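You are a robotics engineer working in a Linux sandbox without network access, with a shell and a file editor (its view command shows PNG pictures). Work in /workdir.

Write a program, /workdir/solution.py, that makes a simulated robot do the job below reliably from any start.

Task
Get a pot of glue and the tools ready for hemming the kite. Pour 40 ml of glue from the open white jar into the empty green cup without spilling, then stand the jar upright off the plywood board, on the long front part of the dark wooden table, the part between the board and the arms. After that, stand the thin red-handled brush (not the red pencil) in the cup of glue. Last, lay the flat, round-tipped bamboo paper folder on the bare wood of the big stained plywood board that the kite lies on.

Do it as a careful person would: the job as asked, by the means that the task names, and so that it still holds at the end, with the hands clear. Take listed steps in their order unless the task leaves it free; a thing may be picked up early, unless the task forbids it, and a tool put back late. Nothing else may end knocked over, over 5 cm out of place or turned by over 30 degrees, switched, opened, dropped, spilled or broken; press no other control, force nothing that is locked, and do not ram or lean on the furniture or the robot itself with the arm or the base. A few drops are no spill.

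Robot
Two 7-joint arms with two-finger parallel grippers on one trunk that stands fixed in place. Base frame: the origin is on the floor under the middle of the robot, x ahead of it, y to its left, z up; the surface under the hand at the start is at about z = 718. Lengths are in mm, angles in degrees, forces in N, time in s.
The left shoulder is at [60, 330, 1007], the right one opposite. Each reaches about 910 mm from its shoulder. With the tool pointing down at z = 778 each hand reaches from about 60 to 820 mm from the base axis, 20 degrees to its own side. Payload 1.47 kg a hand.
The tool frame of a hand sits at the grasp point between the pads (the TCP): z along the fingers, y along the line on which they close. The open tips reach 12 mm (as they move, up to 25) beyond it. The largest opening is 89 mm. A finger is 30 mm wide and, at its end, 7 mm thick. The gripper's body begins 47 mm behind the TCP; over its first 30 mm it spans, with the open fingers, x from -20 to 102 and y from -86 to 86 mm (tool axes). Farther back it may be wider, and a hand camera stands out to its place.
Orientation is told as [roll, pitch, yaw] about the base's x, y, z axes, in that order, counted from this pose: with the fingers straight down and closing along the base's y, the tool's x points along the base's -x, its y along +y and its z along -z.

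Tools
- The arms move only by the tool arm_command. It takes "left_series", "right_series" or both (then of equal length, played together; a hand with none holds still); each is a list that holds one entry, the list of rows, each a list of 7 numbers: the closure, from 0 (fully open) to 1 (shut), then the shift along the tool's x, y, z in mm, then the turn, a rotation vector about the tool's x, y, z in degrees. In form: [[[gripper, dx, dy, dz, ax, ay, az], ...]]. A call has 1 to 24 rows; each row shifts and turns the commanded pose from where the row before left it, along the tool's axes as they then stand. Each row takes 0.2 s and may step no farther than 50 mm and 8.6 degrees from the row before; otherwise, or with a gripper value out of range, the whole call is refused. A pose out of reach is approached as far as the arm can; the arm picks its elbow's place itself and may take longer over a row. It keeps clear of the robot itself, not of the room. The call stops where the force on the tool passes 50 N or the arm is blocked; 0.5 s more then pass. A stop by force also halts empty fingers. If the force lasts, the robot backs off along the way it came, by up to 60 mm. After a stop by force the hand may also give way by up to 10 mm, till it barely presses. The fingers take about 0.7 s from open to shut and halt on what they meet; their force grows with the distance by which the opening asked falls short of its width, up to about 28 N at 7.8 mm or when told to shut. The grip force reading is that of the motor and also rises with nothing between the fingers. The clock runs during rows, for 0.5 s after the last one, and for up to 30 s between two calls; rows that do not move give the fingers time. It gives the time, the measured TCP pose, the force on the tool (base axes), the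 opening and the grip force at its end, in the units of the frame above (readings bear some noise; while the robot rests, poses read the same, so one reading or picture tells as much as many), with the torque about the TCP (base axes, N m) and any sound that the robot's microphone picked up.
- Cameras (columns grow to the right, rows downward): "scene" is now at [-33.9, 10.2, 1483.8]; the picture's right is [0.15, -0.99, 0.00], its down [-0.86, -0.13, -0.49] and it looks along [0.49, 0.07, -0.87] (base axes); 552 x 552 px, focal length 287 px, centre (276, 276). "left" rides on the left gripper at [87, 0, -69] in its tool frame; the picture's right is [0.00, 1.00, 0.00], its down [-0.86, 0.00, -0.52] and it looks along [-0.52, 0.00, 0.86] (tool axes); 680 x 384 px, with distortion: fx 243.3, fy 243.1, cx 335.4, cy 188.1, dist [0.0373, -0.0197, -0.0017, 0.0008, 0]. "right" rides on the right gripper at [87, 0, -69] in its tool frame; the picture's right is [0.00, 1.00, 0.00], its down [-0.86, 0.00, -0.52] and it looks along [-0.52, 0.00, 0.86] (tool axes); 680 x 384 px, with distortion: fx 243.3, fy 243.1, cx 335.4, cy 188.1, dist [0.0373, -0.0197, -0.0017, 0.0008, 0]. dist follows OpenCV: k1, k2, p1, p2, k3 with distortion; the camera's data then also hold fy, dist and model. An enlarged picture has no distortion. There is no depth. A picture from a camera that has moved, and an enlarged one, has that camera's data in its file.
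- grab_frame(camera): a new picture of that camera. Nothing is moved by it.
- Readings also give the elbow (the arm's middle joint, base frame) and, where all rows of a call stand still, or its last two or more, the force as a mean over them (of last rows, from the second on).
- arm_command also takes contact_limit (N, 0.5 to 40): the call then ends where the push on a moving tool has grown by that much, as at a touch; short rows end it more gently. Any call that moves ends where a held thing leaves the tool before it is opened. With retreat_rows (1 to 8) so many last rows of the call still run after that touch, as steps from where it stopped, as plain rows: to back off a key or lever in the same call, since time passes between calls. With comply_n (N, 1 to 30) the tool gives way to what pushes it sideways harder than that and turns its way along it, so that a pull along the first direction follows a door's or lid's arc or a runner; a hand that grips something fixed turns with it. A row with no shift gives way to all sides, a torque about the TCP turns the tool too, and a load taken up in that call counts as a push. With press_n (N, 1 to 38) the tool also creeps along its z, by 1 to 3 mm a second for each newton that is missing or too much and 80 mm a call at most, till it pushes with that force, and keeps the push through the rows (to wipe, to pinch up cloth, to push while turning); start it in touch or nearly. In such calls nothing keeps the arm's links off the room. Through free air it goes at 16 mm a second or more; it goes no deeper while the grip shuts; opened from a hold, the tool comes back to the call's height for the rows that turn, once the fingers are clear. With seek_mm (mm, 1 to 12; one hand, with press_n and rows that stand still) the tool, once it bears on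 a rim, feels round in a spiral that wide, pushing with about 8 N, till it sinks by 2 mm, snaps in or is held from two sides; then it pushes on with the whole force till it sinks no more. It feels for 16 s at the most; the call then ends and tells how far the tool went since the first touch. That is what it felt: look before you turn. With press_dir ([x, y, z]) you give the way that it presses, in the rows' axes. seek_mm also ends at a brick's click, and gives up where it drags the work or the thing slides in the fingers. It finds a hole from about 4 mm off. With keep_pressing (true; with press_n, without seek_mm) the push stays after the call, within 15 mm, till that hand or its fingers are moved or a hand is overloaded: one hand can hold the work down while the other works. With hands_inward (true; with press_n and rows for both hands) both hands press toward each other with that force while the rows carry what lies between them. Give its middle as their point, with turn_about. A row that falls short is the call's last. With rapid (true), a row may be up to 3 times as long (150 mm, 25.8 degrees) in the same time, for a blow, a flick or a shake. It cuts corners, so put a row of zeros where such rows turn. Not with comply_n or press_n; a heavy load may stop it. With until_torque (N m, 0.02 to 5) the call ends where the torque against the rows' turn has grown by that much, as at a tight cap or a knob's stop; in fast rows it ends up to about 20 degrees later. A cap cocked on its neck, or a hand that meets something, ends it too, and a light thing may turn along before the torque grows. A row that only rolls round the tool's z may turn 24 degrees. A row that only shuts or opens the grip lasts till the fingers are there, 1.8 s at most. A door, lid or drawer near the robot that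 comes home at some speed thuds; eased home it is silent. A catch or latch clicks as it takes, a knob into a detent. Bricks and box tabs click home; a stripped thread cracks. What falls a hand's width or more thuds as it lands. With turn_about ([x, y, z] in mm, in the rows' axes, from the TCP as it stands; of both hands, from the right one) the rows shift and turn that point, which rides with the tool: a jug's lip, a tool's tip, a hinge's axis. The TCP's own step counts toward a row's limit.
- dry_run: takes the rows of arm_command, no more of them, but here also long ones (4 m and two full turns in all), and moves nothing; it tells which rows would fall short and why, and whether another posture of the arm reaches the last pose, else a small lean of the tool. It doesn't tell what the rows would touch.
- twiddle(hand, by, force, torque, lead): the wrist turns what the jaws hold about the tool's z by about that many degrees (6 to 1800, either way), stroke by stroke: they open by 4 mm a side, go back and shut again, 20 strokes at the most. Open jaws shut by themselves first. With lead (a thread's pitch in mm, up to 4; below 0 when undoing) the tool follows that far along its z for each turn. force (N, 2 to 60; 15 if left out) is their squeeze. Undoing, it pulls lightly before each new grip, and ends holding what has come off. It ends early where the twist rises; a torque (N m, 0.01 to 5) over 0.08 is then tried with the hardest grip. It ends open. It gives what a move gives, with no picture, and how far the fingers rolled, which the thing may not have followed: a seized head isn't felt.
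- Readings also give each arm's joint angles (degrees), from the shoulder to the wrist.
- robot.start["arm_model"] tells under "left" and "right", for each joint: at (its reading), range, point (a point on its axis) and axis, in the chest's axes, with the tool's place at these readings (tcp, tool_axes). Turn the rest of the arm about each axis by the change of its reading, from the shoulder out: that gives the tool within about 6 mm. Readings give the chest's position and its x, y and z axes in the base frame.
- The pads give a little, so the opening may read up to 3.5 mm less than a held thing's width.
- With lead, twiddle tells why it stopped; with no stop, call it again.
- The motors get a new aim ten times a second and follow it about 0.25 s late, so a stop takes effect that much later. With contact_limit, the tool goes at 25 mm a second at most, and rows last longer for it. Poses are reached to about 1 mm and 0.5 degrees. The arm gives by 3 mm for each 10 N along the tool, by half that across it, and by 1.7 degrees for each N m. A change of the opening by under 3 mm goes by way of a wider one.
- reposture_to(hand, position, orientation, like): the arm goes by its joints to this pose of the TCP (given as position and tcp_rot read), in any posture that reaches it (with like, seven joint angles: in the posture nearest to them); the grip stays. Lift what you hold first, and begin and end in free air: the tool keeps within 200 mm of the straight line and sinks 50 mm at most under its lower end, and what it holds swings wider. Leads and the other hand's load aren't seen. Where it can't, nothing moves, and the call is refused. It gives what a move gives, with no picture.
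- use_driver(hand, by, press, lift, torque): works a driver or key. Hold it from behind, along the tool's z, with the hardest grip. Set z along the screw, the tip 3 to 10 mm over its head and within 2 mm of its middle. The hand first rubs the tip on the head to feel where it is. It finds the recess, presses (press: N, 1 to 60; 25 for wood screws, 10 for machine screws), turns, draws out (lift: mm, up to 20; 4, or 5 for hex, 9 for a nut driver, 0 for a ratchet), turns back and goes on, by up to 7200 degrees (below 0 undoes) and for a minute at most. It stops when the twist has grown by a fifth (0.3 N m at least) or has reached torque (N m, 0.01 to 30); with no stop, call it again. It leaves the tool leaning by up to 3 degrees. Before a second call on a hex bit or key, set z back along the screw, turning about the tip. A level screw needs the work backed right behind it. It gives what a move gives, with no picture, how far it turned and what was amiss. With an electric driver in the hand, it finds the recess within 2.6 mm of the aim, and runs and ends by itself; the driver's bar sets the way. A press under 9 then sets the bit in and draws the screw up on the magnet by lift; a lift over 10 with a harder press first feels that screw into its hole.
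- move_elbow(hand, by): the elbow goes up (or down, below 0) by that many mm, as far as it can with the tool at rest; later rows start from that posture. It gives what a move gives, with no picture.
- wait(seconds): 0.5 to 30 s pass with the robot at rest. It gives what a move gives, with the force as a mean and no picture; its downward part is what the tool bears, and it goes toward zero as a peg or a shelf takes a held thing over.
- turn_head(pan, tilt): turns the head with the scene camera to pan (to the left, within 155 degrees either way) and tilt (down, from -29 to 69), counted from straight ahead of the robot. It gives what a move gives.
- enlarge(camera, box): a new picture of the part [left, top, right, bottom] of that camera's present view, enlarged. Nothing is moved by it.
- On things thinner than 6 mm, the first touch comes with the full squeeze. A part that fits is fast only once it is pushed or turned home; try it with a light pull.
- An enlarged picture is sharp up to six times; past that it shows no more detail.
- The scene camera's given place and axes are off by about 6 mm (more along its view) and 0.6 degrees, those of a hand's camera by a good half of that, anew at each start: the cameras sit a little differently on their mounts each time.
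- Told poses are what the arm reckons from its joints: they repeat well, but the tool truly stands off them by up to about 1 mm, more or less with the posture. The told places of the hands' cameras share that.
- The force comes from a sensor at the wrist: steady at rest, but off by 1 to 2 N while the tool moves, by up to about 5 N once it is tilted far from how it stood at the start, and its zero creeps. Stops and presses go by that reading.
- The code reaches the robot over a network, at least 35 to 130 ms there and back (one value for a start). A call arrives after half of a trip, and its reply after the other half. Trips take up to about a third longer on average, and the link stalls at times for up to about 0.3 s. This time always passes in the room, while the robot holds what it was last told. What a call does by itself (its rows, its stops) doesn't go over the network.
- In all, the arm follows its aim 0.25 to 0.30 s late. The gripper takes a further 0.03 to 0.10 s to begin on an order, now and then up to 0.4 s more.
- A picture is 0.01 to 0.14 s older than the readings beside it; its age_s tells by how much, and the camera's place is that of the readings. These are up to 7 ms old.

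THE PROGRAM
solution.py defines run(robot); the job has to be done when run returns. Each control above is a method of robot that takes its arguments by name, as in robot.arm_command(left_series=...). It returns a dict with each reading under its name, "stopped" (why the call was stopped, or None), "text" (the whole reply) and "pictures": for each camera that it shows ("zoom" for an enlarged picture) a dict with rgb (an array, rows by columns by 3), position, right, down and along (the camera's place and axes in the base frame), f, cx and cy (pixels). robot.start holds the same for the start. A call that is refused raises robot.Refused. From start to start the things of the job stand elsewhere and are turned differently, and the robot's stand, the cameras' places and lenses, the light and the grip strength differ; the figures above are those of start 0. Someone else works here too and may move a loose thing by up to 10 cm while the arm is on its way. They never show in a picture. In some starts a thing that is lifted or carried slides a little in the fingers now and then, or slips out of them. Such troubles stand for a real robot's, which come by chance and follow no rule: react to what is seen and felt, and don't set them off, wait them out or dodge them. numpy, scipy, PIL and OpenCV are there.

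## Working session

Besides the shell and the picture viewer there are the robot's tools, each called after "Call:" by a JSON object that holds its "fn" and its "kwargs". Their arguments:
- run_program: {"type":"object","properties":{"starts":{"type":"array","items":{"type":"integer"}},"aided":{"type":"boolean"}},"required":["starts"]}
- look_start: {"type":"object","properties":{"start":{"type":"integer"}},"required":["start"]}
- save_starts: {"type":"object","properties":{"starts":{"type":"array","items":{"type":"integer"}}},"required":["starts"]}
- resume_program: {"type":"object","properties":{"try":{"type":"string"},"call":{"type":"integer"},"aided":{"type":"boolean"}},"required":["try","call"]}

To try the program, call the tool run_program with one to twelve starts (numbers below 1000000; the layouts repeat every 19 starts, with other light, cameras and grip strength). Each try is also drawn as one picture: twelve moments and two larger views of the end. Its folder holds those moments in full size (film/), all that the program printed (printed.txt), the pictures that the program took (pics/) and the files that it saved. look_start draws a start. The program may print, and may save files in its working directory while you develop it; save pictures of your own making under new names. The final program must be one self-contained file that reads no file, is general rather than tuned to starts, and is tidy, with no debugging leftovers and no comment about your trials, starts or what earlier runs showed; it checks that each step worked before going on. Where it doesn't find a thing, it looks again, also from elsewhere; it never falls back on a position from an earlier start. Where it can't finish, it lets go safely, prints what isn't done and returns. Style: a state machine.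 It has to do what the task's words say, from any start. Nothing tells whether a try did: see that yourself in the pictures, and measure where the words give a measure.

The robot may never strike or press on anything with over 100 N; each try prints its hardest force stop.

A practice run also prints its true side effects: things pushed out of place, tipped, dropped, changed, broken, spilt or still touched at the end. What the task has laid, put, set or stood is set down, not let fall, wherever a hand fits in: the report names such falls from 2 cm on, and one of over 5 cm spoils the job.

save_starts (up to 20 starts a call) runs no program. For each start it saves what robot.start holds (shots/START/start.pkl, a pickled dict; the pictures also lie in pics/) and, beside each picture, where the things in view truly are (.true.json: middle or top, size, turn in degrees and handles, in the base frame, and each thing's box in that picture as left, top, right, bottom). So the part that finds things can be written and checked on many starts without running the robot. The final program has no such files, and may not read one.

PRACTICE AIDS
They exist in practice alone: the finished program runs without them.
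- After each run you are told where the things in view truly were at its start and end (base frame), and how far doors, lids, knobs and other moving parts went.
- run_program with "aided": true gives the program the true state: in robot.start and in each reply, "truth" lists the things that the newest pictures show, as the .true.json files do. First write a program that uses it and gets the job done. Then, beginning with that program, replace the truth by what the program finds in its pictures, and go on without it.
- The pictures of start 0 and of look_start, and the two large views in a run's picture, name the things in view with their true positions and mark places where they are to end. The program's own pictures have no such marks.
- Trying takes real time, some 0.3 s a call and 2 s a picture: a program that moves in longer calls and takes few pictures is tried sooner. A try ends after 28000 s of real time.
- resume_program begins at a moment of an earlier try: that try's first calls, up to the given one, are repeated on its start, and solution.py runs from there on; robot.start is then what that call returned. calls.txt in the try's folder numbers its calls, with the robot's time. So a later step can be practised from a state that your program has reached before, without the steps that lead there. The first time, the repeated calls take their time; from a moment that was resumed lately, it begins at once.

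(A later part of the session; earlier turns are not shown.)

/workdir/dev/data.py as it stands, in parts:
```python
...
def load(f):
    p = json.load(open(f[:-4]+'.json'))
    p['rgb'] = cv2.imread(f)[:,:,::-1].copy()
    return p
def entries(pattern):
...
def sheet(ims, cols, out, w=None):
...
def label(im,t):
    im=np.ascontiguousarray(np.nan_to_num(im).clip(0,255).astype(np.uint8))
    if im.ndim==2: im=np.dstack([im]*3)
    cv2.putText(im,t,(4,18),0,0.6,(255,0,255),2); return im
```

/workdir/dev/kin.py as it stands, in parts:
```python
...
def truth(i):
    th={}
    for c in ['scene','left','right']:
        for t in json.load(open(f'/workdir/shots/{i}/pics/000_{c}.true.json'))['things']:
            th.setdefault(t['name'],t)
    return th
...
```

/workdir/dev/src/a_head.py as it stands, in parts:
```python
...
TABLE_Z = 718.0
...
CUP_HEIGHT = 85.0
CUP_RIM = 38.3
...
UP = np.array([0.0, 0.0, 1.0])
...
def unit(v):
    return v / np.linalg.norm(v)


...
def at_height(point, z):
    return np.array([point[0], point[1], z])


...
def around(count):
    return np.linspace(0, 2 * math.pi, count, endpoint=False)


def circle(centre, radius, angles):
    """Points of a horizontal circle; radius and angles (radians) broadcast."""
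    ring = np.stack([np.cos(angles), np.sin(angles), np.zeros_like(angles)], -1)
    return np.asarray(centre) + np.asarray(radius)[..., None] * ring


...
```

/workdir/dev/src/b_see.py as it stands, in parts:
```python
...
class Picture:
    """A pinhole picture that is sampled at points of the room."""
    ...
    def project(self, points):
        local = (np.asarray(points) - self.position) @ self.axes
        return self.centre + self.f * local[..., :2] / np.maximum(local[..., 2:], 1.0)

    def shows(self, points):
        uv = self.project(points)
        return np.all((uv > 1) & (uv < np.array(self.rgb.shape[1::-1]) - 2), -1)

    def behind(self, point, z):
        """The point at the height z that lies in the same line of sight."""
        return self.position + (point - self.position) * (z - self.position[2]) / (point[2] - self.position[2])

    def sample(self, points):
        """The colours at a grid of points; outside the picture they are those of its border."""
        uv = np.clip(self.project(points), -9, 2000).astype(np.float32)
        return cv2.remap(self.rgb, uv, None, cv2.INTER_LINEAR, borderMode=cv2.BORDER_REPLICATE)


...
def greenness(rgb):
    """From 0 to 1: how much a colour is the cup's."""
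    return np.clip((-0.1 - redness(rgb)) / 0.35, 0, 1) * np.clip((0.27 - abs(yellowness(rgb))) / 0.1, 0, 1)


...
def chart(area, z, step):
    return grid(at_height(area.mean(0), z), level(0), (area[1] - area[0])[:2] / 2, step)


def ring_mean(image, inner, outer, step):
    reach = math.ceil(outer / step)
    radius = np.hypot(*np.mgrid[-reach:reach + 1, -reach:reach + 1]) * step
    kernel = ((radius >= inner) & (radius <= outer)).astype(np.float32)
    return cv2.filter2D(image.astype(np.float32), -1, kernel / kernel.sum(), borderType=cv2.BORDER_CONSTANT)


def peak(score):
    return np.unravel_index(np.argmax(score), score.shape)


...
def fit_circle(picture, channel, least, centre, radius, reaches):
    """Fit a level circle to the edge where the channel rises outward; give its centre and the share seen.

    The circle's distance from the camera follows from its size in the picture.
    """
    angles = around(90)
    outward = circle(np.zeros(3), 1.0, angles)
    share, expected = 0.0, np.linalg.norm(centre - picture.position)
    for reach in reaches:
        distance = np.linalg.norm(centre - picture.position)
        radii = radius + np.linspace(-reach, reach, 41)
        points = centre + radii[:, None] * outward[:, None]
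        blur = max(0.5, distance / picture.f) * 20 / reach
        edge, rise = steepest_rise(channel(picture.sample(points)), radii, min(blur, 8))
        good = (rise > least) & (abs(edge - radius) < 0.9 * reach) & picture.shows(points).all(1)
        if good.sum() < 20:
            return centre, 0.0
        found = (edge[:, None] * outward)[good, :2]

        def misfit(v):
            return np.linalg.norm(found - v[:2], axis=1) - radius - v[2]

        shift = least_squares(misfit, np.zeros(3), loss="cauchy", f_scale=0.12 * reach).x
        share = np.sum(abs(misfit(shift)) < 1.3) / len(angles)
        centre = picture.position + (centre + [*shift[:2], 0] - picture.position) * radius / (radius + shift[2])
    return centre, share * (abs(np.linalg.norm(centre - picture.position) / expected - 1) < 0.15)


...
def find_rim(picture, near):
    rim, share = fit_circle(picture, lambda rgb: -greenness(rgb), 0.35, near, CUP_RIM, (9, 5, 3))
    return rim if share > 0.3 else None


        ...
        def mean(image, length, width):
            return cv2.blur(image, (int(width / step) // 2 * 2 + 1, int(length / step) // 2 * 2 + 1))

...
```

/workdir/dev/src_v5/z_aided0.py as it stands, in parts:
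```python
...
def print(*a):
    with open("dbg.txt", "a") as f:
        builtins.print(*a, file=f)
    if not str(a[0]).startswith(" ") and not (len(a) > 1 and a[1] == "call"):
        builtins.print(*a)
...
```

Call:
{"fn": "run_program", "kwargs": {"starts": [200,201,202,203,204,205,206,207,208,209,210,211]}}

```text
start 200: the program ran to its end; ended at 180 s after 179 calls; force stops 0; side effects: none; picture: runs/027_start200/film.png
truly, at the start (base frame, mm): glue jar middle [614.0, 0.0, 766.0], turned -36.0 degrees; rinse cup middle [495.0, 20.0, 761.0], turned 168.0 degrees; bench front leaf top [375.0, 97.0, 718.0], turned -90.0 degrees; glue brush middle [668.0, -268.0, 723.0], turned -108.0 degrees; bamboo paper folder middle [347.0, -256.0, 721.0], turned -157.0 degrees; plywood work board top [910.0, -180.0, 720.0], turned -90.0 degrees; paper offcut middle [490.0, -287.0, 720.0], its own corners [[468.0, -248.0, 718.0], [478.0, -300.0, 722.0], [507.0, -330.0, 718.0], [499.0, -226.0, 718.0]], 100% lying open
truly, at the end (base frame, mm): glue jar middle [355.0, 217.0, 764.0], turned -37.0 degrees; rinse cup middle [495.0, 21.0, 761.0], turned 168.0 degrees; bench front leaf top [375.0, 97.0, 718.0], turned -90.0 degrees; glue brush middle [484.0, 43.0, 793.0], turned -63.0 degrees; bamboo paper folder middle [690.0, -208.0, 723.0], turned -120.0 degrees; plywood work board top [910.0, -180.0, 720.0], turned -90.0 degrees; thread spool middle [485.0, 570.0, 739.0], turned -90.0 degrees; clothes peg middle [495.0, 640.0, 723.0], turned -70.0 degrees; clothes peg middle [570.0, 650.0, 723.0], turned -20.0 degrees; pencil middle [630.0, 590.0, 722.0], turned -2.0 degrees; line spool middle [505.0, -428.0, 738.0], turned -70.0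 degrees; small open bag middle [505.0, -428.0, 734.0]
TAKE_FOLDER: the fingers did not close on the folder
All done; the level of the glue in the cup reads 43 ml.
END t 177.8

start 201: the program ran to its end; ended at 176 s after 153 calls; force stops 0; side effects: none; picture: runs/027_start201/film.png
truly, at the start (base frame, mm): glue jar middle [756.0, -33.0, 766.0], turned -54.0 degrees; rinse cup middle [504.0, -15.0, 761.0], turned 158.0 degrees; bench front leaf top [375.0, 47.0, 718.0], turned -90.0 degrees; glue brush middle [632.0, -151.0, 723.0], turned 68.0 degrees; bamboo paper folder middle [239.0, -169.0, 721.0], turned -41.0 degrees; plywood work board top [910.0, -230.0, 720.0], turned -90.0 degrees; paper offcut middle [490.0, -337.0, 720.0], its own corners [[468.0, -298.0, 718.0], [478.0, -350.0, 722.0], [507.0, -380.0, 718.0], [499.0, -276.0, 718.0]], 100% lying open; paper offcut middle [522.0, -303.0, 719.0], its own corners [[500.0, -273.0, 718.0], [469.0, -296.0, 718.0], [558.0, -336.0, 718.0], [555.0, -303.0, 718.0]], 100% lying open; paper offcut middle [552.0, -270.0, 719.0], its own corners [[532.0, -257.0, 723.0], [535.0, -294.0, 719.0], [567.0, -305.0, 718.0], [568.0, -246.0, 718.0]], 100% lying open; paper offcut middle [485.0, -408.0, 720.0], its own corners [[449.0, -394.0, 718.0], [460.0, -420.0, 718.0], [494.0, -423.0, 721.0], [518.0, -395.0, 718.0]], 100% lying open; paper offcut middle [523.0, -385.0, 720.0], its own corners [[502.0, -377.0, 719.0], [507.0, -387.0, 719.0], [545.0, -400.0, 718.0], [531.0, -378.0, 718.0]], 100% lying open; paper offcut middle [547.0, -364.0, 720.0], its own corners [[542.0, -339.0, 718.0], [533.0, -380.0, 718.0], [558.0, -373.0, 720.0], [559.0, -353.0, 718.0]], 100% lying open; line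 spool middle [505.0, -478.0, 738.0], turned -70.0 degrees; small open bag middle [505.0, -478.0, 734.0]
truly, at the end (base frame, mm): glue jar middle [386.0, 193.0, 764.0], turned -23.0 degrees; rinse cup middle [504.0, -15.0, 761.0], turned 158.0 degrees; bench front leaf top [375.0, 47.0, 718.0], turned -90.0 degrees; glue brush middle [487.0, 2.0, 793.0], turned -45.0 degrees; bamboo paper folder middle [674.0, -243.0, 723.0], turned -90.0 degrees; plywood work board top [910.0, -230.0, 720.0], turned -90.0 degrees; clothes peg middle [495.0, 590.0, 723.0], turned -70.0 degrees; thread spool middle [485.0, 520.0, 739.0], turned -90.0 degrees; clothes peg middle [570.0, 600.0, 723.0], turned -20.0 degrees; line spool middle [505.0, -478.0, 738.0], turned -70.0 degrees; small open bag middle [505.0, -478.0, 734.0]; pencil middle [630.0, 540.0, 722.0], turned -2.0 degrees
All done; the level of the glue in the cup reads 42 ml.
END t 173.8

start 202: the program ran to its end; ended at 190 s after 170 calls; force stops 0; side effects: none; picture: runs/027_start202/film.png
truly, at the start (base frame, mm): glue jar middle [659.0, -72.0, 766.0], turned 4.0 degrees; rinse cup middle [546.0, -3.0, 761.0], turned 172.0 degrees; bench front leaf top [375.0, 47.0, 718.0], turned -90.0 degrees; glue brush middle [645.0, -303.0, 723.0], turned 79.0 degrees; bamboo paper folder middle [438.0, -130.0, 721.0], turned 151.0 degrees; plywood work board top [910.0, -230.0, 720.0], turned -90.0 degrees; paper offcut middle [490.0, -337.0, 720.0], its own corners [[468.0, -298.0, 718.0], [478.0, -350.0, 722.0], [507.0, -380.0, 718.0], [499.0, -276.0, 718.0]], 100% lying open; paper offcut middle [522.0, -303.0, 719.0], its own corners [[500.0, -273.0, 718.0], [469.0, -296.0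, 718.0], [558.0, -336.0, 718.0], [555.0, -303.0, 718.0]], 100% lying open; paper offcut middle [552.0, -270.0, 719.0], its own corners [[532.0, -257.0, 723.0], [535.0, -294.0, 719.0], [567.0, -305.0, 718.0], [568.0, -246.0, 718.0]], 100% lying open; paper offcut middle [547.0, -364.0, 720.0], its own corners [[542.0, -339.0, 718.0], [533.0, -380.0, 718.0], [558.0, -373.0, 720.0], [559.0, -353.0, 718.0]], 100% lying open; paper offcut middle [523.0, -385.0, 720.0], its own corners [[502.0, -377.0, 719.0], [507.0, -387.0, 719.0], [545.0, -400.0, 718.0], [531.0, -378.0, 718.0]], 100% lying open; paper offcut middle [485.0, -408.0, 720.0], its own corners [[449.0, -394.0, 718.0], [460.0, -420.0, 718.0], [494.0, -423.0, 721.0], [518.0, -395.0, 718.0]], 100% lying open; line spool middle [505.0, -478.0, 738.0], turned -70.0 degrees; small open bag middle [505.0, -478.0, 734.0]
truly, at the end (base frame, mm): glue jar middle [353.0, 159.0, 764.0], turned 52.0 degrees; rinse cup middle [546.0, -3.0, 761.0], turned 172.0 degrees; bench front leaf top [375.0, 47.0, 718.0], turned -90.0 degrees; glue brush middle [533.0, 18.0, 793.0], turned -59.0 degrees; bamboo paper folder middle [674.0, -247.0, 723.0], turned 90.0 degrees; plywood work board top [910.0, -230.0, 720.0], turned -90.0 degrees; clothes peg middle [495.0, 590.0, 723.0], turned -70.0 degrees; thread spool middle [485.0, 520.0, 739.0], turned -90.0 degrees; clothes peg middle [570.0, 600.0, 723.0], turned -20.0 degrees; line spool middle [505.0, -478.0, 738.0], turned -70.0 degrees; small open bag middle [505.0, -478.0, 734.0]; pencil middle [630.0, 540.0, 722.0], turned -2.0 degrees
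TAKE_FOLDER: the folder has moved
All done; the level of the glue in the cup reads 40 ml.
END t 188.2

start 203: the program ran to its end; ended at 163 s after 156 calls; force stops 0; side effects: none; picture: runs/027_start203/film.png
truly, at the start (base frame, mm): glue jar middle [817.0, -54.0, 766.0], turned -58.0 degrees; rinse cup middle [519.0, -26.0, 761.0], turned 38.0 degrees; bench front leaf top [375.0, 47.0, 718.0], turned -90.0 degrees; glue brush middle [636.0, -218.0, 723.0], turned -79.0 degrees; bamboo paper folder middle [344.0, -85.0, 721.0], turned 57.0 degrees; plywood work board top [910.0, -230.0, 720.0], turned -90.0 degrees
truly, at the end (base frame, mm): glue jar middle [353.0, 161.0, 764.0], turned -7.0 degrees; rinse cup middle [519.0, -26.0, 761.0], turned 38.0 degrees; bench front leaf top [375.0, 47.0, 718.0], turned -90.0 degrees; glue brush middle [512.0, -3.0, 794.0], turned -73.0 degrees; bamboo paper folder middle [698.0, -233.0, 723.0], turned 60.0 degrees; plywood work board top [910.0, -230.0, 720.0], turned -90.0 degrees; clothes peg middle [495.0, 590.0, 723.0], turned -70.0 degrees; thread spool middle [485.0, 520.0, 739.0], turned -90.0 degrees; clothes peg middle [570.0, 600.0, 723.0], turned -20.0 degrees; line spool middle [505.0, -478.0, 738.0], turned -70.0 degrees; small open bag middle [505.0, -478.0, 734.0]; pencil middle [630.0, 540.0, 722.0], turned -2.0 degrees
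All done; the level of the glue in the cup reads 39 ml.
END t 161.1

start 204: the program ran to its end; ended at 172 s after 159 calls; force stops 0; side effects: none; picture: runs/027_start204/film.png
truly, at the start (base frame, mm): glue jar middle [750.0, -33.0, 766.0], turned 152.0 degrees; rinse cup middle [325.0, -9.0, 761.0], turned 15.0 degrees; bench front leaf top [375.0, 47.0, 718.0], turned -90.0 degrees; glue brush middle [626.0, -157.0, 723.0], turned 81.0 degrees; bamboo paper folder middle [230.0, -267.0, 721.0], turned 78.0 degrees; plywood work board top [910.0, -230.0, 720.0], turned -90.0 degrees
truly, at the end (base frame, mm): glue jar middle [260.0, 252.0, 764.0], turned -114.0 degrees; rinse cup middle [325.0, -9.0, 761.0], turned 15.0 degrees; bench front leaf top [375.0, 47.0, 718.0], turned -90.0 degrees; glue brush middle [313.0, 12.0, 793.0], turned -59.0 degrees; bamboo paper folder middle [691.0, -28.0, 723.0], turned 60.0 degrees; plywood work board top [910.0, -230.0, 720.0], turned -90.0 degrees; clothes peg middle [495.0, 590.0, 723.0], turned -70.0 degrees; thread spool middle [485.0, 520.0, 739.0], turned -90.0 degrees; line spool middle [505.0, -478.0, 738.0], turned -70.0 degrees; clothes peg middle [570.0, 600.0, 723.0], turned -20.0 degrees; small open bag middle [505.0, -478.0, 734.0]; pencil middle [630.0, 540.0, 722.0], turned -2.0 degrees
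All done; the level of the glue in the cup reads 38 ml.
END t 170.1

start 205: the program ran to its end; ended at 169 s after 155 calls; force stops 0; side effects: none; picture: runs/027_start205/film.png
truly, at the start (base frame, mm): glue jar middle [817.0, -54.0, 766.0], turned -58.0 degrees; rinse cup middle [555.0, -23.0, 761.0], turned 66.0 degrees; bench front leaf top [375.0, 47.0, 718.0], turned -90.0 degrees; glue brush middle [682.0, 33.0, 723.0], turned -80.0 degrees; bamboo paper folder middle [280.0, -97.0, 721.0], turned 22.0 degrees; plywood work board top [910.0, -230.0, 720.0], turned -90.0 degrees; paper offcut middle [522.0, -303.0, 719.0], its own corners [[500.0, -273.0, 718.0], [469.0, -296.0, 718.0], [558.0, -336.0, 718.0], [555.0, -303.0, 718.0]], 100% lying open; paper offcut middle [552.0, -270.0, 719.0], its own corners [[532.0, -257.0, 723.0], [535.0, -294.0, 719.0], [567.0, -305.0, 718.0], [568.0, -246.0, 718.0]], 100% lying open; paper offcut middle [490.0, -337.0, 720.0], its own corners [[468.0, -298.0, 718.0], [478.0, -350.0, 722.0], [507.0, -380.0, 718.0], [499.0, -276.0, 718.0]], 100% lying open; paper offcut middle [547.0, -364.0, 720.0], its own corners [[542.0, -339.0, 718.0], [533.0, -380.0, 718.0], [558.0, -373.0, 720.0], [559.0, -353.0, 718.0]], 100% lying open; paper offcut middle [523.0, -385.0, 720.0], its own corners [[502.0, -377.0, 719.0], [507.0, -387.0, 719.0], [545.0, -400.0, 718.0], [531.0, -378.0, 718.0]], 100% lying open; paper offcut middle [485.0, -408.0, 720.0], its own corners [[449.0, -394.0, 718.0], [460.0, -420.0, 718.0], [494.0, -423.0, 721.0], [518.0, -395.0, 718.0]], 100% lying open; line spool middle [505.0, -478.0, 738.0], turned -70.0 degrees; small open bag middle [505.0, -478.0, 734.0]
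truly, at the end (base frame, mm): glue jar middle [386.0, 157.0, 764.0], turned -10.0 degrees; rinse cup middle [555.0, -23.0, 761.0], turned 66.0 degrees; bench front leaf top [375.0, 47.0, 718.0], turned -90.0 degrees; glue brush middle [544.0, -1.0, 793.0], turned -60.0 degrees; bamboo paper folder middle [673.0, -234.0, 723.0], turned 90.0 degrees; plywood work board top [910.0, -230.0, 720.0], turned -90.0 degrees; clothes peg middle [495.0, 590.0, 723.0], turned -70.0 degrees; thread spool middle [485.0, 520.0, 739.0], turned -90.0 degrees; clothes peg middle [570.0, 600.0, 723.0], turned -20.0 degrees; line spool middle [505.0, -478.0, 738.0], turned -70.0 degrees; small open bag middle [505.0, -478.0, 734.0]; pencil middle [630.0, 540.0, 722.0], turned -2.0 degrees
All done; the level of the glue in the cup reads 43 ml.
END t 167.1

start 206: the program ran to its end; ended at 256 s after 246 calls; force stops 0; side effects: none; picture: runs/027_start206/film.png
truly, at the start (base frame, mm): glue jar middle [725.0, -66.0, 766.0], turned 5.0 degrees; rinse cup middle [330.0, -37.0, 761.0], turned -4.0 degrees; bench front leaf top [375.0, -3.0, 718.0], turned -90.0 degrees; glue brush middle [718.0, -416.0, 724.0], turned 93.0 degrees; bamboo paper folder middle [334.0, -262.0, 721.0], turned -159.0 degrees; plywood work board top [910.0, -280.0, 720.0], turned -90.0 degrees; thread spool middle [485.0, 470.0, 739.0], turned -90.0 degrees; clothes peg middle [495.0, 540.0, 723.0], turned -70.0 degrees; paper offcut middle [490.0, -387.0, 720.0], its own corners [[468.0, -348.0, 718.0], [478.0, -400.0, 722.0], [507.0, -430.0, 718.0], [499.0, -326.0, 718.0]], 100% lying open; paper offcut middle [522.0, -353.0, 719.0], its own corners [[500.0, -323.0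, 718.0], [469.0, -346.0, 718.0], [558.0, -386.0, 718.0], [555.0, -353.0, 718.0]], 100% lying open; paper offcut middle [552.0, -320.0, 719.0], its own corners [[532.0, -307.0, 723.0], [535.0, -344.0, 719.0], [567.0, -355.0, 718.0], [568.0, -296.0, 718.0]], 100% lying open
truly, at the end (base frame, mm): glue jar middle [294.0, 220.0, 764.0], turned 97.0 degrees; rinse cup middle [330.0, -37.0, 761.0], turned -4.0 degrees; bench front leaf top [375.0, -3.0, 718.0], turned -90.0 degrees; glue brush middle [317.0, -16.0, 793.0], turned -62.0 degrees; bamboo paper folder middle [691.0, -65.0, 723.0], turned -120.0 degrees; plywood work board top [910.0, -280.0, 720.0], turned -90.0 degrees; line spool middle [505.0, -528.0, 738.0], turned -70.0 degrees; small open bag middle [505.0, -528.0, 734.0]; clothes peg middle [495.0, 540.0, 723.0], turned -70.0 degrees; thread spool middle [485.0, 470.0, 739.0], turned -90.0 degrees; clothes peg middle [570.0, 550.0, 723.0], turned -20.0 degrees; paper offcut middle [485.0, -458.0, 720.0], its own corners [[449.0, -444.0, 718.0], [460.0, -470.0, 718.0], [494.0, -473.0, 721.0], [518.0, -445.0, 718.0]], 100% lying open; paper offcut middle [523.0, -435.0, 720.0], its own corners [[502.0, -427.0, 719.0], [507.0, -437.0, 719.0], [545.0, -450.0, 718.0], [531.0, -428.0, 718.0]], 100% lying open
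BRING_JAR: the cup does not show where it was
BRING_JAR: the cup does not show where it was
BRING_JAR: the cup does not show where it was
BRING_JAR: the cup does not show where it was
BRING_JAR: the cup does not show where it was
STAND_BRUSH: the brush has left the fingers
All done; the level of the glue in the cup reads 44 ml.
END t 253.7

start 207: the program ran to its end; ended at 171 s after 161 calls; force stops 0; side effects: none; picture: runs/027_start207/film.png
truly, at the start (base frame, mm): glue jar middle [710.0, -26.0, 766.0], turned 178.0 degrees; rinse cup middle [492.0, 14.0, 761.0], turned 155.0 degrees; bench front leaf top [375.0, 47.0, 718.0], turned -90.0 degrees; glue brush middle [630.0, -94.0, 723.0], turned 103.0 degrees; bamboo paper folder middle [338.0, -138.0, 721.0], turned 117.0 degrees; plywood work board top [910.0, -230.0, 720.0], turned -90.0 degrees; paper offcut middle [490.0, -337.0, 720.0], its own corners [[468.0, -298.0, 718.0], [478.0, -350.0, 722.0], [507.0, -380.0, 718.0], [499.0, -276.0, 718.0]], 100% lying open; paper offcut middle [522.0, -303.0, 719.0], its own corners [[500.0, -273.0, 718.0], [469.0, -296.0, 718.0], [558.0, -336.0, 718.0], [555.0, -303.0, 718.0]], 100% lying open; paper offcut middle [552.0, -270.0, 719.0], its own corners [[532.0, -257.0, 723.0], [535.0, -294.0, 719.0], [567.0, -305.0, 718.0], [568.0, -246.0, 718.0]], 100% lying open; paper offcut middle [485.0, -408.0, 720.0], its own corners [[449.0, -394.0, 718.0], [460.0, -420.0, 718.0], [494.0, -423.0, 721.0], [518.0, -395.0, 718.0]], 100% lying open; paper offcut middle [523.0, -385.0, 720.0], its own corners [[502.0, -377.0, 719.0], [507.0, -387.0, 719.0], [545.0, -400.0, 718.0], [531.0, -378.0, 718.0]], 100% lying open; paper offcut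 middle [547.0, -364.0, 720.0], its own corners [[542.0, -339.0, 718.0], [533.0, -380.0, 718.0], [558.0, -373.0, 720.0], [559.0, -353.0, 718.0]], 100% lying open; line spool middle [505.0, -478.0, 738.0], turned -70.0 degrees; small open bag middle [505.0, -478.0, 734.0]
truly, at the end (base frame, mm): glue jar middle [353.0, 219.0, 764.0], turned -149.0 degrees; rinse cup middle [492.0, 14.0, 761.0], turned 155.0 degrees; bench front leaf top [375.0, 47.0, 718.0], turned -90.0 degrees; glue brush middle [475.0, 31.0, 793.0], turned -44.0 degrees; bamboo paper folder middle [674.0, -244.0, 723.0], turned 90.0 degrees; plywood work board top [910.0, -230.0, 720.0], turned -90.0 degrees; clothes peg middle [495.0, 590.0, 723.0], turned -70.0 degrees; thread spool middle [485.0, 520.0, 739.0], turned -90.0 degrees; clothes peg middle [570.0, 600.0, 723.0], turned -20.0 degrees; line spool middle [505.0, -478.0, 738.0], turned -70.0 degrees; small open bag middle [505.0, -478.0, 734.0]; pencil middle [630.0, 540.0, 722.0], turned -2.0 degrees
All done; the level of the glue in the cup reads 46 ml.
END t 169.4

start 208: the program ran to its end; ended at 176 s after 156 calls; force stops 0; side effects: none; picture: runs/027_start208/film.png
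truly, at the start (base frame, mm): glue jar middle [740.0, 35.0, 766.0], turned 17.0 degrees; rinse cup middle [369.0, 70.0, 761.0], turned 175.0 degrees; bench front leaf top [375.0, 98.0, 718.0], turned -90.0 degrees; glue brush middle [657.0, 13.0, 723.0], turned 92.0 degrees; bamboo paper folder middle [494.0, -64.0, 721.0], turned 86.0 degrees; plywood work board top [910.0, -180.0, 720.0], turned -90.0 degrees; paper offcut middle [490.0, -287.0, 720.0], its own corners [[468.0, -248.0, 718.0], [478.0, -300.0, 722.0], [507.0, -330.0, 718.0], [499.0, -226.0, 718.0]], 100% lying open; paper offcut middle [522.0, -253.0, 719.0], its own corners [[500.0, -223.0, 718.0], [469.0, -245.0, 718.0], [558.0, -286.0, 718.0], [555.0, -253.0, 718.0]], 100% lying open; paper offcut middle [552.0, -220.0, 719.0], its own corners [[532.0, -207.0, 723.0], [535.0, -244.0, 719.0], [567.0, -255.0, 718.0], [568.0, -195.0, 718.0]], 100% lying open
truly, at the end (base frame, mm): glue jar middle [419.0, 254.0, 764.0], turned 88.0 degrees; rinse cup middle [369.0, 70.0, 761.0], turned 175.0 degrees; bench front leaf top [375.0, 98.0, 718.0], turned -90.0 degrees; glue brush middle [355.0, 91.0, 793.0], turned -57.0 degrees; bamboo paper folder middle [673.0, -206.0, 723.0], turned -90.0 degrees; plywood work board top [910.0, -180.0, 720.0], turned -90.0 degrees; thread spool middle [485.0, 570.0, 739.0], turned -90.0 degrees; clothes peg middle [495.0, 640.0, 723.0], turned -70.0 degrees; clothes peg middle [570.0, 650.0, 723.0], turned -20.0 degrees; pencil middle [630.0, 590.0, 722.0], turned -2.0 degrees; line spool middle [505.0, -428.0, 738.0], turned -70.0 degrees; small open bag middle [505.0, -428.0, 734.0]
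All done; the level of the glue in the cup reads 40 ml.
END t 174.1

start 209: the program ran to its end; ended at 168 s after 149 calls; force stops 0; side effects: none; picture: runs/027_start209/film.png
truly, at the start (base frame, mm): glue jar middle [719.0, 20.0, 766.0], turned 116.0 degrees; rinse cup middle [528.0, 60.0, 761.0], turned 35.0 degrees; bench front leaf top [375.0, 97.0, 718.0], turned -90.0 degrees; glue brush middle [677.0, -250.0, 723.0], turned -84.0 degrees; bamboo paper folder middle [487.0, -126.0, 721.0], turned -5.0 degrees; plywood work board top [910.0, -180.0, 720.0], turned -90.0 degrees; paper offcut middle [490.0, -287.0, 720.0], its own corners [[468.0, -248.0, 718.0], [478.0, -300.0, 722.0], [507.0, -330.0, 718.0], [499.0, -226.0, 718.0]], 100% lying open; paper offcut middle [522.0, -253.0, 719.0], its own corners [[500.0, -223.0, 718.0], [469.0, -246.0, 718.0], [558.0, -286.0, 718.0], [555.0, -253.0, 718.0]], 100% lying open; paper offcut middle [552.0, -220.0, 719.0], its own corners [[532.0, -207.0, 723.0], [535.0, -244.0, 719.0], [567.0, -255.0, 718.0], [568.0, -196.0, 718.0]], 100% lying open; paper offcut middle [485.0, -358.0, 720.0], its own corners [[449.0, -344.0, 718.0], [460.0, -370.0, 718.0], [494.0, -373.0, 721.0], [518.0, -345.0, 718.0]], 100% lying open; paper offcut middle [523.0, -335.0, 720.0], its own corners [[502.0, -327.0, 719.0], [507.0, -337.0, 719.0], [545.0, -350.0, 718.0], [531.0, -328.0, 718.0]], 100% lying open; paper offcut middle [547.0, -314.0, 720.0], its own corners [[542.0, -289.0, 718.0], [533.0, -330.0, 718.0], [558.0, -323.0, 720.0], [559.0, -303.0, 718.0]], 100% lying open; line spool middle [505.0, -428.0, 738.0], turned -70.0 degrees; small open bag middle [505.0, -428.0, 734.0]
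truly, at the end (base frame, mm): glue jar middle [384.0, 250.0, 764.0], turned 141.0 degrees; rinse cup middle [528.0, 60.0, 761.0], turned 35.0 degrees; bench front leaf top [375.0, 97.0, 718.0], turned -90.0 degrees; glue brush middle [516.0, 81.0, 794.0], turned -55.0 degrees; bamboo paper folder middle [674.0, -185.0, 723.0], turned -90.0 degrees; plywood work board top [910.0, -180.0, 720.0], turned -90.0 degrees; thread spool middle [485.0, 570.0, 739.0], turned -90.0 degrees; clothes peg middle [495.0, 640.0, 723.0], turned -70.0 degrees; clothes peg middle [570.0, 650.0, 723.0], turned -20.0 degrees; pencil middle [630.0, 590.0, 722.0], turned -2.0 degrees; line spool middle [505.0, -428.0, 738.0], turned -70.0 degrees; small open bag middle [505.0, -428.0, 734.0]
All done; the level of the glue in the cup reads 45 ml.
END t 165.9

start 210: the program ran to its end; ended at 173 s after 152 calls; force stops 0; side effects: none; picture: runs/027_start210/film.png
truly, at the start (base frame, mm): glue jar middle [721.0, -94.0, 766.0], turned -94.0 degrees; rinse cup middle [510.0, -57.0, 761.0], turned 20.0 degrees; bench front leaf top [375.0, -3.0, 718.0], turned -90.0 degrees; glue brush middle [627.0, -349.0, 723.0], turned 93.0 degrees; bamboo paper folder middle [341.0, -164.0, 721.0], turned -176.0 degrees; plywood work board top [910.0, -280.0, 720.0], turned -90.0 degrees; paper offcut middle [490.0, -387.0, 720.0], its own corners [[468.0, -348.0, 718.0], [478.0, -400.0, 722.0], [507.0, -430.0, 718.0], [499.0, -326.0, 718.0]], 100% lying open; paper offcut middle [522.0, -353.0, 719.0], its own corners [[500.0, -323.0, 718.0], [469.0, -346.0, 718.0], [558.0, -386.0, 718.0], [555.0, -353.0, 718.0]], 100% lying open; paper offcut middle [552.0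, -320.0, 719.0], its own corners [[532.0, -307.0, 723.0], [535.0, -344.0, 719.0], [567.0, -355.0, 718.0], [568.0, -296.0, 718.0]], 100% lying open
truly, at the end (base frame, mm): glue jar middle [322.0, 129.0, 764.0], turned -45.0 degrees; rinse cup middle [510.0, -57.0, 761.0], turned 20.0 degrees; bench front leaf top [375.0, -3.0, 718.0], turned -90.0 degrees; glue brush middle [512.0, -33.0, 794.0], turned -93.0 degrees; bamboo paper folder middle [692.0, -304.0, 723.0], turned -120.0 degrees; plywood work board top [910.0, -280.0, 720.0], turned -90.0 degrees; line spool middle [505.0, -528.0, 738.0], turned -70.0 degrees; small open bag middle [505.0, -528.0, 734.0]; clothes peg middle [495.0, 540.0, 723.0], turned -70.0 degrees; thread spool middle [485.0, 470.0, 739.0], turned -90.0 degrees; clothes peg middle [570.0, 550.0, 723.0], turned -20.0 degrees; paper offcut middle [485.0, -458.0, 720.0], its own corners [[449.0, -444.0, 718.0], [460.0, -470.0, 718.0], [494.0, -473.0, 721.0], [518.0, -445.0, 718.0]], 100% lying open; paper offcut middle [523.0, -435.0, 720.0], its own corners [[502.0, -427.0, 719.0], [507.0, -437.0, 719.0], [545.0, -450.0, 718.0], [531.0, -428.0, 718.0]], 100% lying open
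All done; the level of the glue in the cup reads 41 ml.
END t 170.4

start 211: the program ran to its end; ended at 166 s after 161 calls; force stops 0; side effects: none; picture: runs/027_start211/film.png
truly, at the start (base frame, mm): glue jar middle [728.0, -95.0, 766.0], turned 167.0 degrees; rinse cup middle [564.0, -68.0, 761.0], turned -145.0 degrees; bench front leaf top [375.0, -3.0, 718.0], turned -90.0 degrees; glue brush middle [694.0, -446.0, 723.0], turned 90.0 degrees; bamboo paper folder middle [465.0, -119.0, 721.0], turned -82.0 degrees; plywood work board top [910.0, -280.0, 720.0], turned -90.0 degrees; paper offcut middle [490.0, -387.0, 720.0], its own corners [[468.0, -348.0, 718.0], [478.0, -400.0, 722.0], [507.0, -430.0, 718.0], [499.0, -326.0, 718.0]], 100% lying open; paper offcut middle [522.0, -353.0, 719.0], its own corners [[500.0, -323.0, 718.0], [469.0, -346.0, 718.0], [558.0, -386.0, 718.0], [555.0, -353.0, 718.0]], 100% lying open; paper offcut middle [552.0, -320.0, 719.0], its own corners [[532.0, -307.0, 723.0], [535.0, -344.0, 719.0], [567.0, -355.0, 718.0], [568.0, -296.0, 718.0]], 100% lying open
truly, at the end (base frame, mm): glue jar middle [417.0, 127.0, 764.0], turned -165.0 degrees; rinse cup middle [564.0, -68.0, 761.0], turned -145.0 degrees; bench front leaf top [375.0, -3.0, 718.0], turned -90.0 degrees; glue brush middle [573.0, -46.0, 793.0], turned -112.0 degrees; bamboo paper folder middle [672.0, -322.0, 723.0], turned -90.0 degrees; plywood work board top [910.0, -280.0, 720.0], turned -90.0 degrees; line spool middle [505.0, -528.0, 738.0], turned -70.0 degrees; small open bag middle [505.0, -528.0, 734.0]; clothes peg middle [495.0, 540.0, 723.0], turned -70.0 degrees; thread spool middle [485.0,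 470.0, 739.0], turned -90.0 degrees; clothes peg middle [570.0, 550.0, 723.0], turned -20.0 degrees; paper offcut middle [485.0, -458.0, 720.0], its own corners [[449.0, -444.0, 718.0], [460.0, -470.0, 718.0], [494.0, -473.0, 721.0], [518.0, -445.0, 718.0]], 100% lying open; paper offcut middle [523.0, -435.0, 720.0], its own corners [[502.0, -427.0, 719.0], [507.0, -437.0, 719.0], [545.0, -450.0, 718.0], [531.0, -428.0, 718.0]], 100% lying open
All done; the level of the glue in the cup reads 43 ml.
END t 164.1
```

```bash
cd /workdir; grep -v "^   jar\|^POUR\|level .*POUR" runs/027_start206/dbg.txt | cut -c1-170 | head -130; echo; grep -A22 "^TAKE_FOLDER call" runs/027_start200/dbg.txt | cut -c1-170 | head -40
```

```text
SURVEY call 0 t 0.0 cpu 0 right [85, -45, -46, 109, -31, 104, -139] w 88.8
   glimpse 6 cup [341.5 -34.4]
   glimpse 7 jar [742.7 -64. ]
   glimpse 8 folder [ 342.6 -261. ]
TAKE_JAR call 8 t 9.0 cpu 3 right [-39, 0, -6, 98, 0, 82, -45] w 88.8
   confirm 11 jar [726.1 -57.2]
   confirm 15 jar [728.9 -53.9]
   confirm 17 jar [724.  -61.8]
   lens error [ 6.1 -0.  -6. ] 3.4
BRING_JAR call 22 t 28.3 cpu 3 right [7, 48, 8, 93, 112, 41, -144] w 65.6
BRING_JAR: the cup does not show where it was
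RECOVER call 27 t 32.9 cpu 3 right [-4, 35, 1, 117, 50, 85, -157] w 65.6
   glimpse 32 cup [341.6 -34.4]
BRING_JAR call 32 t 37.3 cpu 3 right [-19, 25, -10, 101, 34, 117, -155] w 65.6
BRING_JAR: the cup does not show where it was
RECOVER call 38 t 42.4 cpu 4 right [-3, 35, 0, 117, 50, 85, -157] w 65.6
   glimpse 43 cup [341.5 -34.4]
BRING_JAR call 43 t 46.9 cpu 4 right [-21, 24, -8, 101, 34, 116, -154] w 65.6
BRING_JAR: the cup does not show where it was
RECOVER call 50 t 51.9 cpu 4 right [-2, 34, -1, 117, 51, 85, -157] w 65.6
   glimpse 55 cup [341.5 -34.3]
BRING_JAR call 55 t 56.3 cpu 4 right [-20, 24, -9, 102, 34, 116, -154] w 65.6
BRING_JAR: the cup does not show where it was
RECOVER call 63 t 61.4 cpu 4 right [-4, 34, 1, 117, 50, 85, -157] w 65.6
   glimpse 68 cup [341.5 -34.4]
BRING_JAR call 68 t 65.9 cpu 5 right [-19, 24, -10, 102, 34, 117, -155] w 65.6
BRING_JAR: the cup does not show where it was
RECOVER call 77 t 72.3 cpu 5 right [-4, 35, 1, 117, 50, 85, -156] w 65.6
SET_JAR_DOWN call 78 t 74.4 cpu 5 right [-6, 14, 2, 118, 49, 99, -142] w 65.6
   stop 84 arm_command stopped in row 15 (right hand): the force on the tool changed by as much as [725.0, -61.7, 756.8] [-0.7, 0.7, 1.0]
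SURVEY call 87 t 88.7 cpu 5 right [2, 18, 5, 114, 99, 45, -128] w 88.8
   glimpse 92 cup [341.4 -34.4]
   glimpse 93 jar [741.5 -61.8]
   glimpse 94 folder [ 342.6 -261. ]
TAKE_JAR call 94 t 92.5 cpu 7 right [-35, 0, -10, 98, 0, 82, -45] w 88.8
   confirm 97 jar [728.  -57.1]
   confirm 101 jar [730.4 -53.8]
   confirm 103 jar [728.5 -56.4]
   lens error [ 4.9  0.  -8.5] 2.9
BRING_JAR call 108 t 111.5 cpu 7 right [8, 49, 8, 92, 111, 40, -143] w 65.2
   confirm 118 cup [322.2 -18.6]
   confirm 120 cup [328.3 -31.7]
   confirm 123 cup [328.1 -31.6]
   level 124 BRING_JAR tilt 62.0 true None ml 0.2 True hold [ 51.    0.  -20.6] 22.0
CHECK_LEVEL call 161 t 139.4 cpu 10 right [13, 5, 42, 132, -26, 64, -36] w 65.2
   level 164 CHECK_LEVEL tilt 62.4 true None ml 43.9 True hold [ 51.    0.  -20.6] 22.0
SET_JAR_DOWN call 164 t 144.3 cpu 10 right [10, -9, 29, 148, 16, 39, -80] w 65.2
   stop 172 arm_command stopped in row 17 (right hand): the force on the tool changed by as much as [290.2, 222.9, 754.1] [-0.5, 2.8, -0.2]
SURVEY call 175 t 164.7 cpu 10 right [26, 40, 17, 82, 52, 88, -122] w 88.8
   glimpse 180 cup [341.6 -34.4]
   glimpse 181 jar [304.5 222. ]
   glimpse 183 brush [ 735.3 -419.8]
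   glimpse 184 folder [ 342.6 -261. ]
TAKE_BRUSH call 184 t 168.9 cpu 12 right [-38, 1, -7, 98, 0, 82, -45] w 88.8
   confirm 187 brush [ 718.5 -424.3]
   confirm 191 brush [ 718.1 -417.8]
   stop 193 arm_command stopped in row 13 (right hand): the force on the tool changed by as much as [721.9, -468.1, 745.7] [-0.1, 0.0, 0.5]
BRING_BRUSH call 197 t 190.8 cpu 13 right [-10, 53, -3, 67, 3, 60, 74] w 6.8
   brush 198 [-134.1    0.    17.6] -2.1
   confirm 202 cup [325.1 -29.1]
   head [-16.3   5.3   0. ]
STAND_BRUSH call 203 t 200.6 cpu 13 right [-52, 4, 58, 135, 40, 66, -134] w 6.8
   brush 204 [-132.1    0.    17.6] -2.1
   brush 206 [-131.1    0.    17.6] -2.1
   stop 207 arm_command stopped in row 16 (right hand): the force on the tool changed by as much as [314.9, -8.9, 860.6] [-1.0, 1.8, 0.2]
STAND_BRUSH: the brush has left the fingers
RECOVER call 207 t 208.9 cpu 13 right [-36, 21, 60, 142, 64, 57, -146] w 0.0
SURVEY call 209 t 211.6 cpu 13 right [-48, -6, 59, 139, 67, 86, -139] w 0.0
   glimpse 214 cup [324.7 -29. ]
   glimpse 215 jar [288.1 227.3]
   glimpse 217 folder [ 325.6 -255. ]
TAKE_FOLDER call 217 t 215.3 cpu 15 right [-69, 0, 24, 98, 0, 82, -45] w 0.0
   confirm 220 folder [ 337.3 -261.7]
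   confirm 224 folder [ 338.2 -260.7]
   stop 226 arm_command stopped in row 13 (right hand): the force on the tool changed by as much as [339.0, -260.4, 741.2] [0.5, -0.2, 1.0]
LAY_FOLDER call 230 t 235.0 cpu 16 right [14, -12, 0, 166, 0, 26, -6] w 22.0
   stop 234 arm_command stopped in row 11 (right hand): the force on the tool changed by as much as [693.5, -61.6, 746.0] [0.1, 0.0, 0.7]
SURVEY call 238 t 250.4 cpu 16 right [18, 36, 8, 68, -5, 76, -34] w 50.0
   glimpse 243 cup [324.7 -29. ]
   glimpse 244 jar [288.1 227.3]
   glimpse 246 folder [693.3 -54.7]
All done; the level of the glue in the cup reads 44 ml.
END t 253.7

TAKE_FOLDER call 129 t 118.4 cpu 10 right [-41, 0, -4, 98, 0, 82, -45] w 38.0
   confirm 132 folder [ 347.3 -254.6]
   confirm 136 folder [ 347.9 -255.4]
   stop 138 arm_command stopped in row 14 (right hand): the force on the tool changed by as much as [348.7, -254.9, 740.9] [0.1, -0.5, -0.1]
TAKE_FOLDER: the fingers did not close on the folder
RECOVER call 140 t 135.2 cpu 12 right [15, 0, 0, 164, 1, 15, -10] w 0.0
SURVEY call 142 t 138.3 cpu 12 right [14, -35, 0, 149, 0, 65, -10] w 0.0
   glimpse 147 cup [489.6  24.3]
   glimpse 148 jar [345.9 218.8]
   glimpse 150 folder [ 339.3 -350.6]
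TAKE_FOLDER call 150 t 141.3 cpu 14 right [-39, 0, -6, 98, 0, 82, -45] w 0.0
   confirm 153 folder [ 350.7 -352.8]
   confirm 157 folder [ 355.3 -351.9]
   stop 159 arm_command stopped in row 14 (right hand): the force on the tool changed by as much as [356.7, -351.9, 740.9] [0.3, -0.3, 0.5]
LAY_FOLDER call 163 t 159.8 cpu 15 right [-3, -11, -1, 164, 0, 26, -26] w 22.0
   stop 167 arm_command stopped in row 13 (right hand): the force on the tool changed by as much as [694.4, -200.4, 745.8] [0.0, -0.3, 0.3]
SURVEY call 171 t 175.1 cpu 15 right [2, 36, 14, 68, -8, 76, -44] w 50.0
   glimpse 176 cup [489.7  24.3]
   glimpse 177 jar [345.8 218.8]
   glimpse 179 folder [ 688.7 -204.1]
All done; the level of the glue in the cup reads 43 ml.
END t 177.8
```

```bash
cd /workdir; cat > /tmp/c5.py <<'EOF'
import sys; sys.path.insert(0,'/workdir/dev')
from data import *
exec(''.join(open(f'/workdir/dev/src/{n}.py').read()+'\n' for n in ('a_head','b_see')))
ims=[]
for e in entries('027_start206'):
    for n,area,r in e.get('finds',[]):
        if n=='cup' and e['state']=='BRING_JAR' and e['n'] in (27,38,118,120):
            picture=Picture(load(e['file'])); area=np.array(area)
            points = chart(area, TABLE_Z + CUP_HEIGHT, 2)
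            green = greenness(picture.sample(points)) * picture.shows(points)
            score = ring_mean(green, 31, 36, 2) - 0.6 * ring_mean(green, 41, 47, 2)
            best=peak(score)
            print(e['n'],r,picture.position.round(),e['p'],score.max().round(2),points[best],fit_circle(picture, lambda rgb: -greenness(rgb), 0.35, points[best], CUP_RIM, (9, 5, 3)))
            im=picture.rgb.copy()
            for u in picture.project(circle(points[best],CUP_RIM,around(40))): cv2.circle(im,tuple(int(x) for x in u),1,(255,0,0),-1)
            ims+=[label(im,str(e['n']))]
sheet(ims,2,'/tmp/map.png')
EOF
python3 /tmp/c5.py
```

```text
27 None [ 436. -191.  904.] [419.8, -163.7, 796.6] 0.73 [305.45924166 -20.36788748 803.        ] (array([330.44276893, -45.03040581, 816.28952019]), np.float64(0.0))
38 None [ 437. -190.  904.] [420.3, -163.0, 797.1] 0.73 [305.55224836 -20.37015754 803.        ] (array([330.60778093, -45.19320276, 816.62828132]), np.float64(0.0))
118 [322.15784362830397, -18.648777993577397, 718.0] [ 392. -207.  903.] [383.8, -176.3, 795.8] 0.71 [317.44713926 -16.38000385 803.        ] (array([327.46736327, -40.36886429, 814.10296431]), np.float64(0.6555555555555556))
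120 [328.30128856529234, -31.683121326515092, 718.0] [317.   1. 956.] [338.7, -74.9, 876.5] 0.53 [324.15784363 -28.64877799 803.        ] (array([325.01844701, -30.72913079, 811.05288493]), np.float64(0.5111111111111111))
```

View /tmp/map.png

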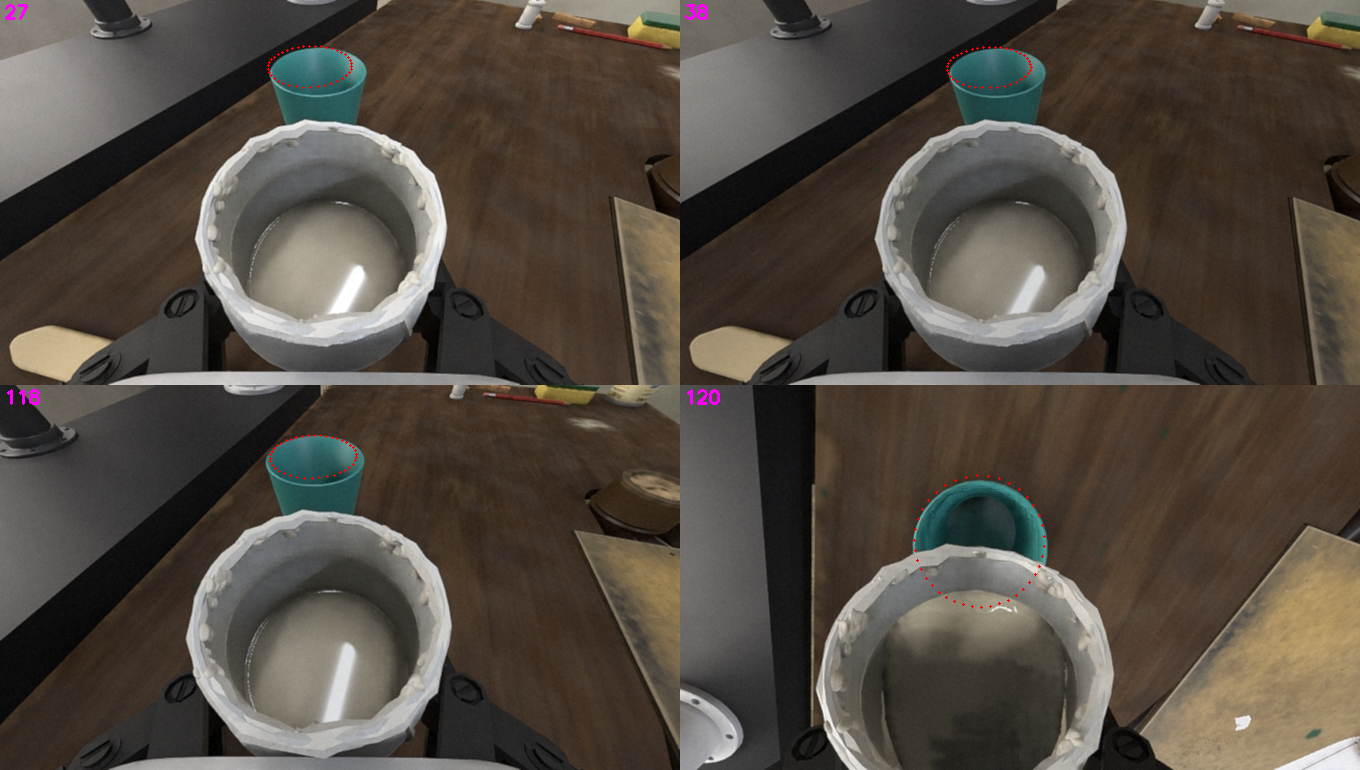

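```bash
cd /workdir; cat > dev/c6.py <<'EOF'
import sys,pickle; sys.path.insert(0,'/workdir/dev')
from data import *
from kin import truth
exec(''.join(open(f'/workdir/dev/src/{n}.py').read()+'\n' for n in ('a_head','b_see')).replace('- 1) < 0.15','- 1) < 0.4'))
R=[]
for e in entries('02*'):
    i=int(e['run'].split('start')[1])%19
    for n,area,r in e.get('finds',[]):
        if n=='cup' and e['state'] in('BRING_JAR','BRING_BRUSH','SURVEY','RECOVER') and (e['camera']!='scene' or e['state']=='SURVEY' and e['done']==0):
            picture=Picture(load(e['file'])); area=np.array(area)
            if area[1,0]-area[0,0]>600: continue
            points = chart(area, TABLE_Z + CUP_HEIGHT, 2)
            green = greenness(picture.sample(points)) * picture.shows(points)
            score = ring_mean(green, 31, 36, 2) - 0.6 * ring_mean(green, 41, 47, 2)
            best=peak(score)
            rim=find_rim(picture,points[best])
            if rim is None or score[best]<0.35: print('none',e['run'],e['n']); continue
            c=at_height(truth(i)['rinse cup']['centre'],803)
            d=c-picture.position; el=math.degrees(math.atan2(-d[2],np.hypot(*d[:2]))); a=unit(at_height(d,0))
            pl=picture.behind(rim,803)
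            R.append((e['camera']=='scene',e['state']=='BRING_BRUSH',el,np.linalg.norm(d),(pl-c)@a,(rim-c)@a,(pl-c)@np.cross(UP,a),rim[2]-803))
R=np.array(R); np.save('/tmp/R.npy',R)
for name,m in (('scene',R[:,0]==1),('brush',(R[:,0]==0)&(R[:,1]==1)),('jar look',(R[:,0]==0)&(R[:,1]==0)&(R[:,2]<45)),('jar near',(R[:,0]==0)&(R[:,1]==0)&(R[:,2]>=45))):
    v=R[m]; print(name,len(v),'el',v[:,2].mean().round(),'d',v[:,3].mean().round(),'plane/size/side/z mean',v[:,4:].mean(0).round(1),'std',v[:,4:].std(0).round(1),'max',abs(v[:,4:]).max(0).round(1))
    for w in (0,.25,.5,.75,1):
        x=v[:,4]*(1-w)+v[:,5]*w; print('   w',w,'rms',np.sqrt((x**2).mean()).round(1),'max',abs(x).max().round(1))
EOF
python3 dev/c6.py
```

```text
scene 79 el 54.0 d 863.0 plane/size/side/z mean [  1.2 -10.8   0.2  16.2] std [6.9 6.5 6.5 4.6] max [22.1 28.5 32.7 26.1]
   w 0 rms 7.0 max 22.1
   w 0.25 rms 6.8 max 22.7
   w 0.5 rms 8.0 max 23.4
   w 0.75 rms 10.0 max 25.8
   w 1 rms 12.6 max 28.5
brush 67 el 58.0 d 224.0 plane/size/side/z mean [-0.2 -2.3  1.6  3.1] std [4.1 2.8 3.8 3.9] max [ 9.6  8.5  8.6 12.7]
   w 0 rms 4.1 max 9.6
   w 0.25 rms 3.7 max 7.2
   w 0.5 rms 3.5 max 7.6
   w 0.75 rms 3.4 max 8.0
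   w 1 rms 3.6 max 8.5
jar look 82 el 29.0 d 208.0 plane/size/side/z mean [ 4.6 -3.   0.9  4. ] std [8.2 4.2 3.8 4. ] max [42.7 23.2 26.8 13.6]
   w 0 rms 9.3 max 42.7
   w 0.25 rms 7.1 max 37.8
   w 0.5 rms 5.2 max 32.9
   w 0.75 rms 4.4 max 28.1
   w 1 rms 5.2 max 23.2
jar near 154 el 81.0 d 140.0 plane/size/side/z mean [-0.7 -1.2 -0.2  3.2] std [5.7 5.9 2.3 3.7] max [44.9 46.8  7.6 12.8]
   w 0 rms 5.7 max 44.9
   w 0.25 rms 5.8 max 45.4
   w 0.5 rms 5.8 max 45.8
   w 0.75 rms 5.9 max 46.3
   w 1 rms 6.0 max 46.8
```

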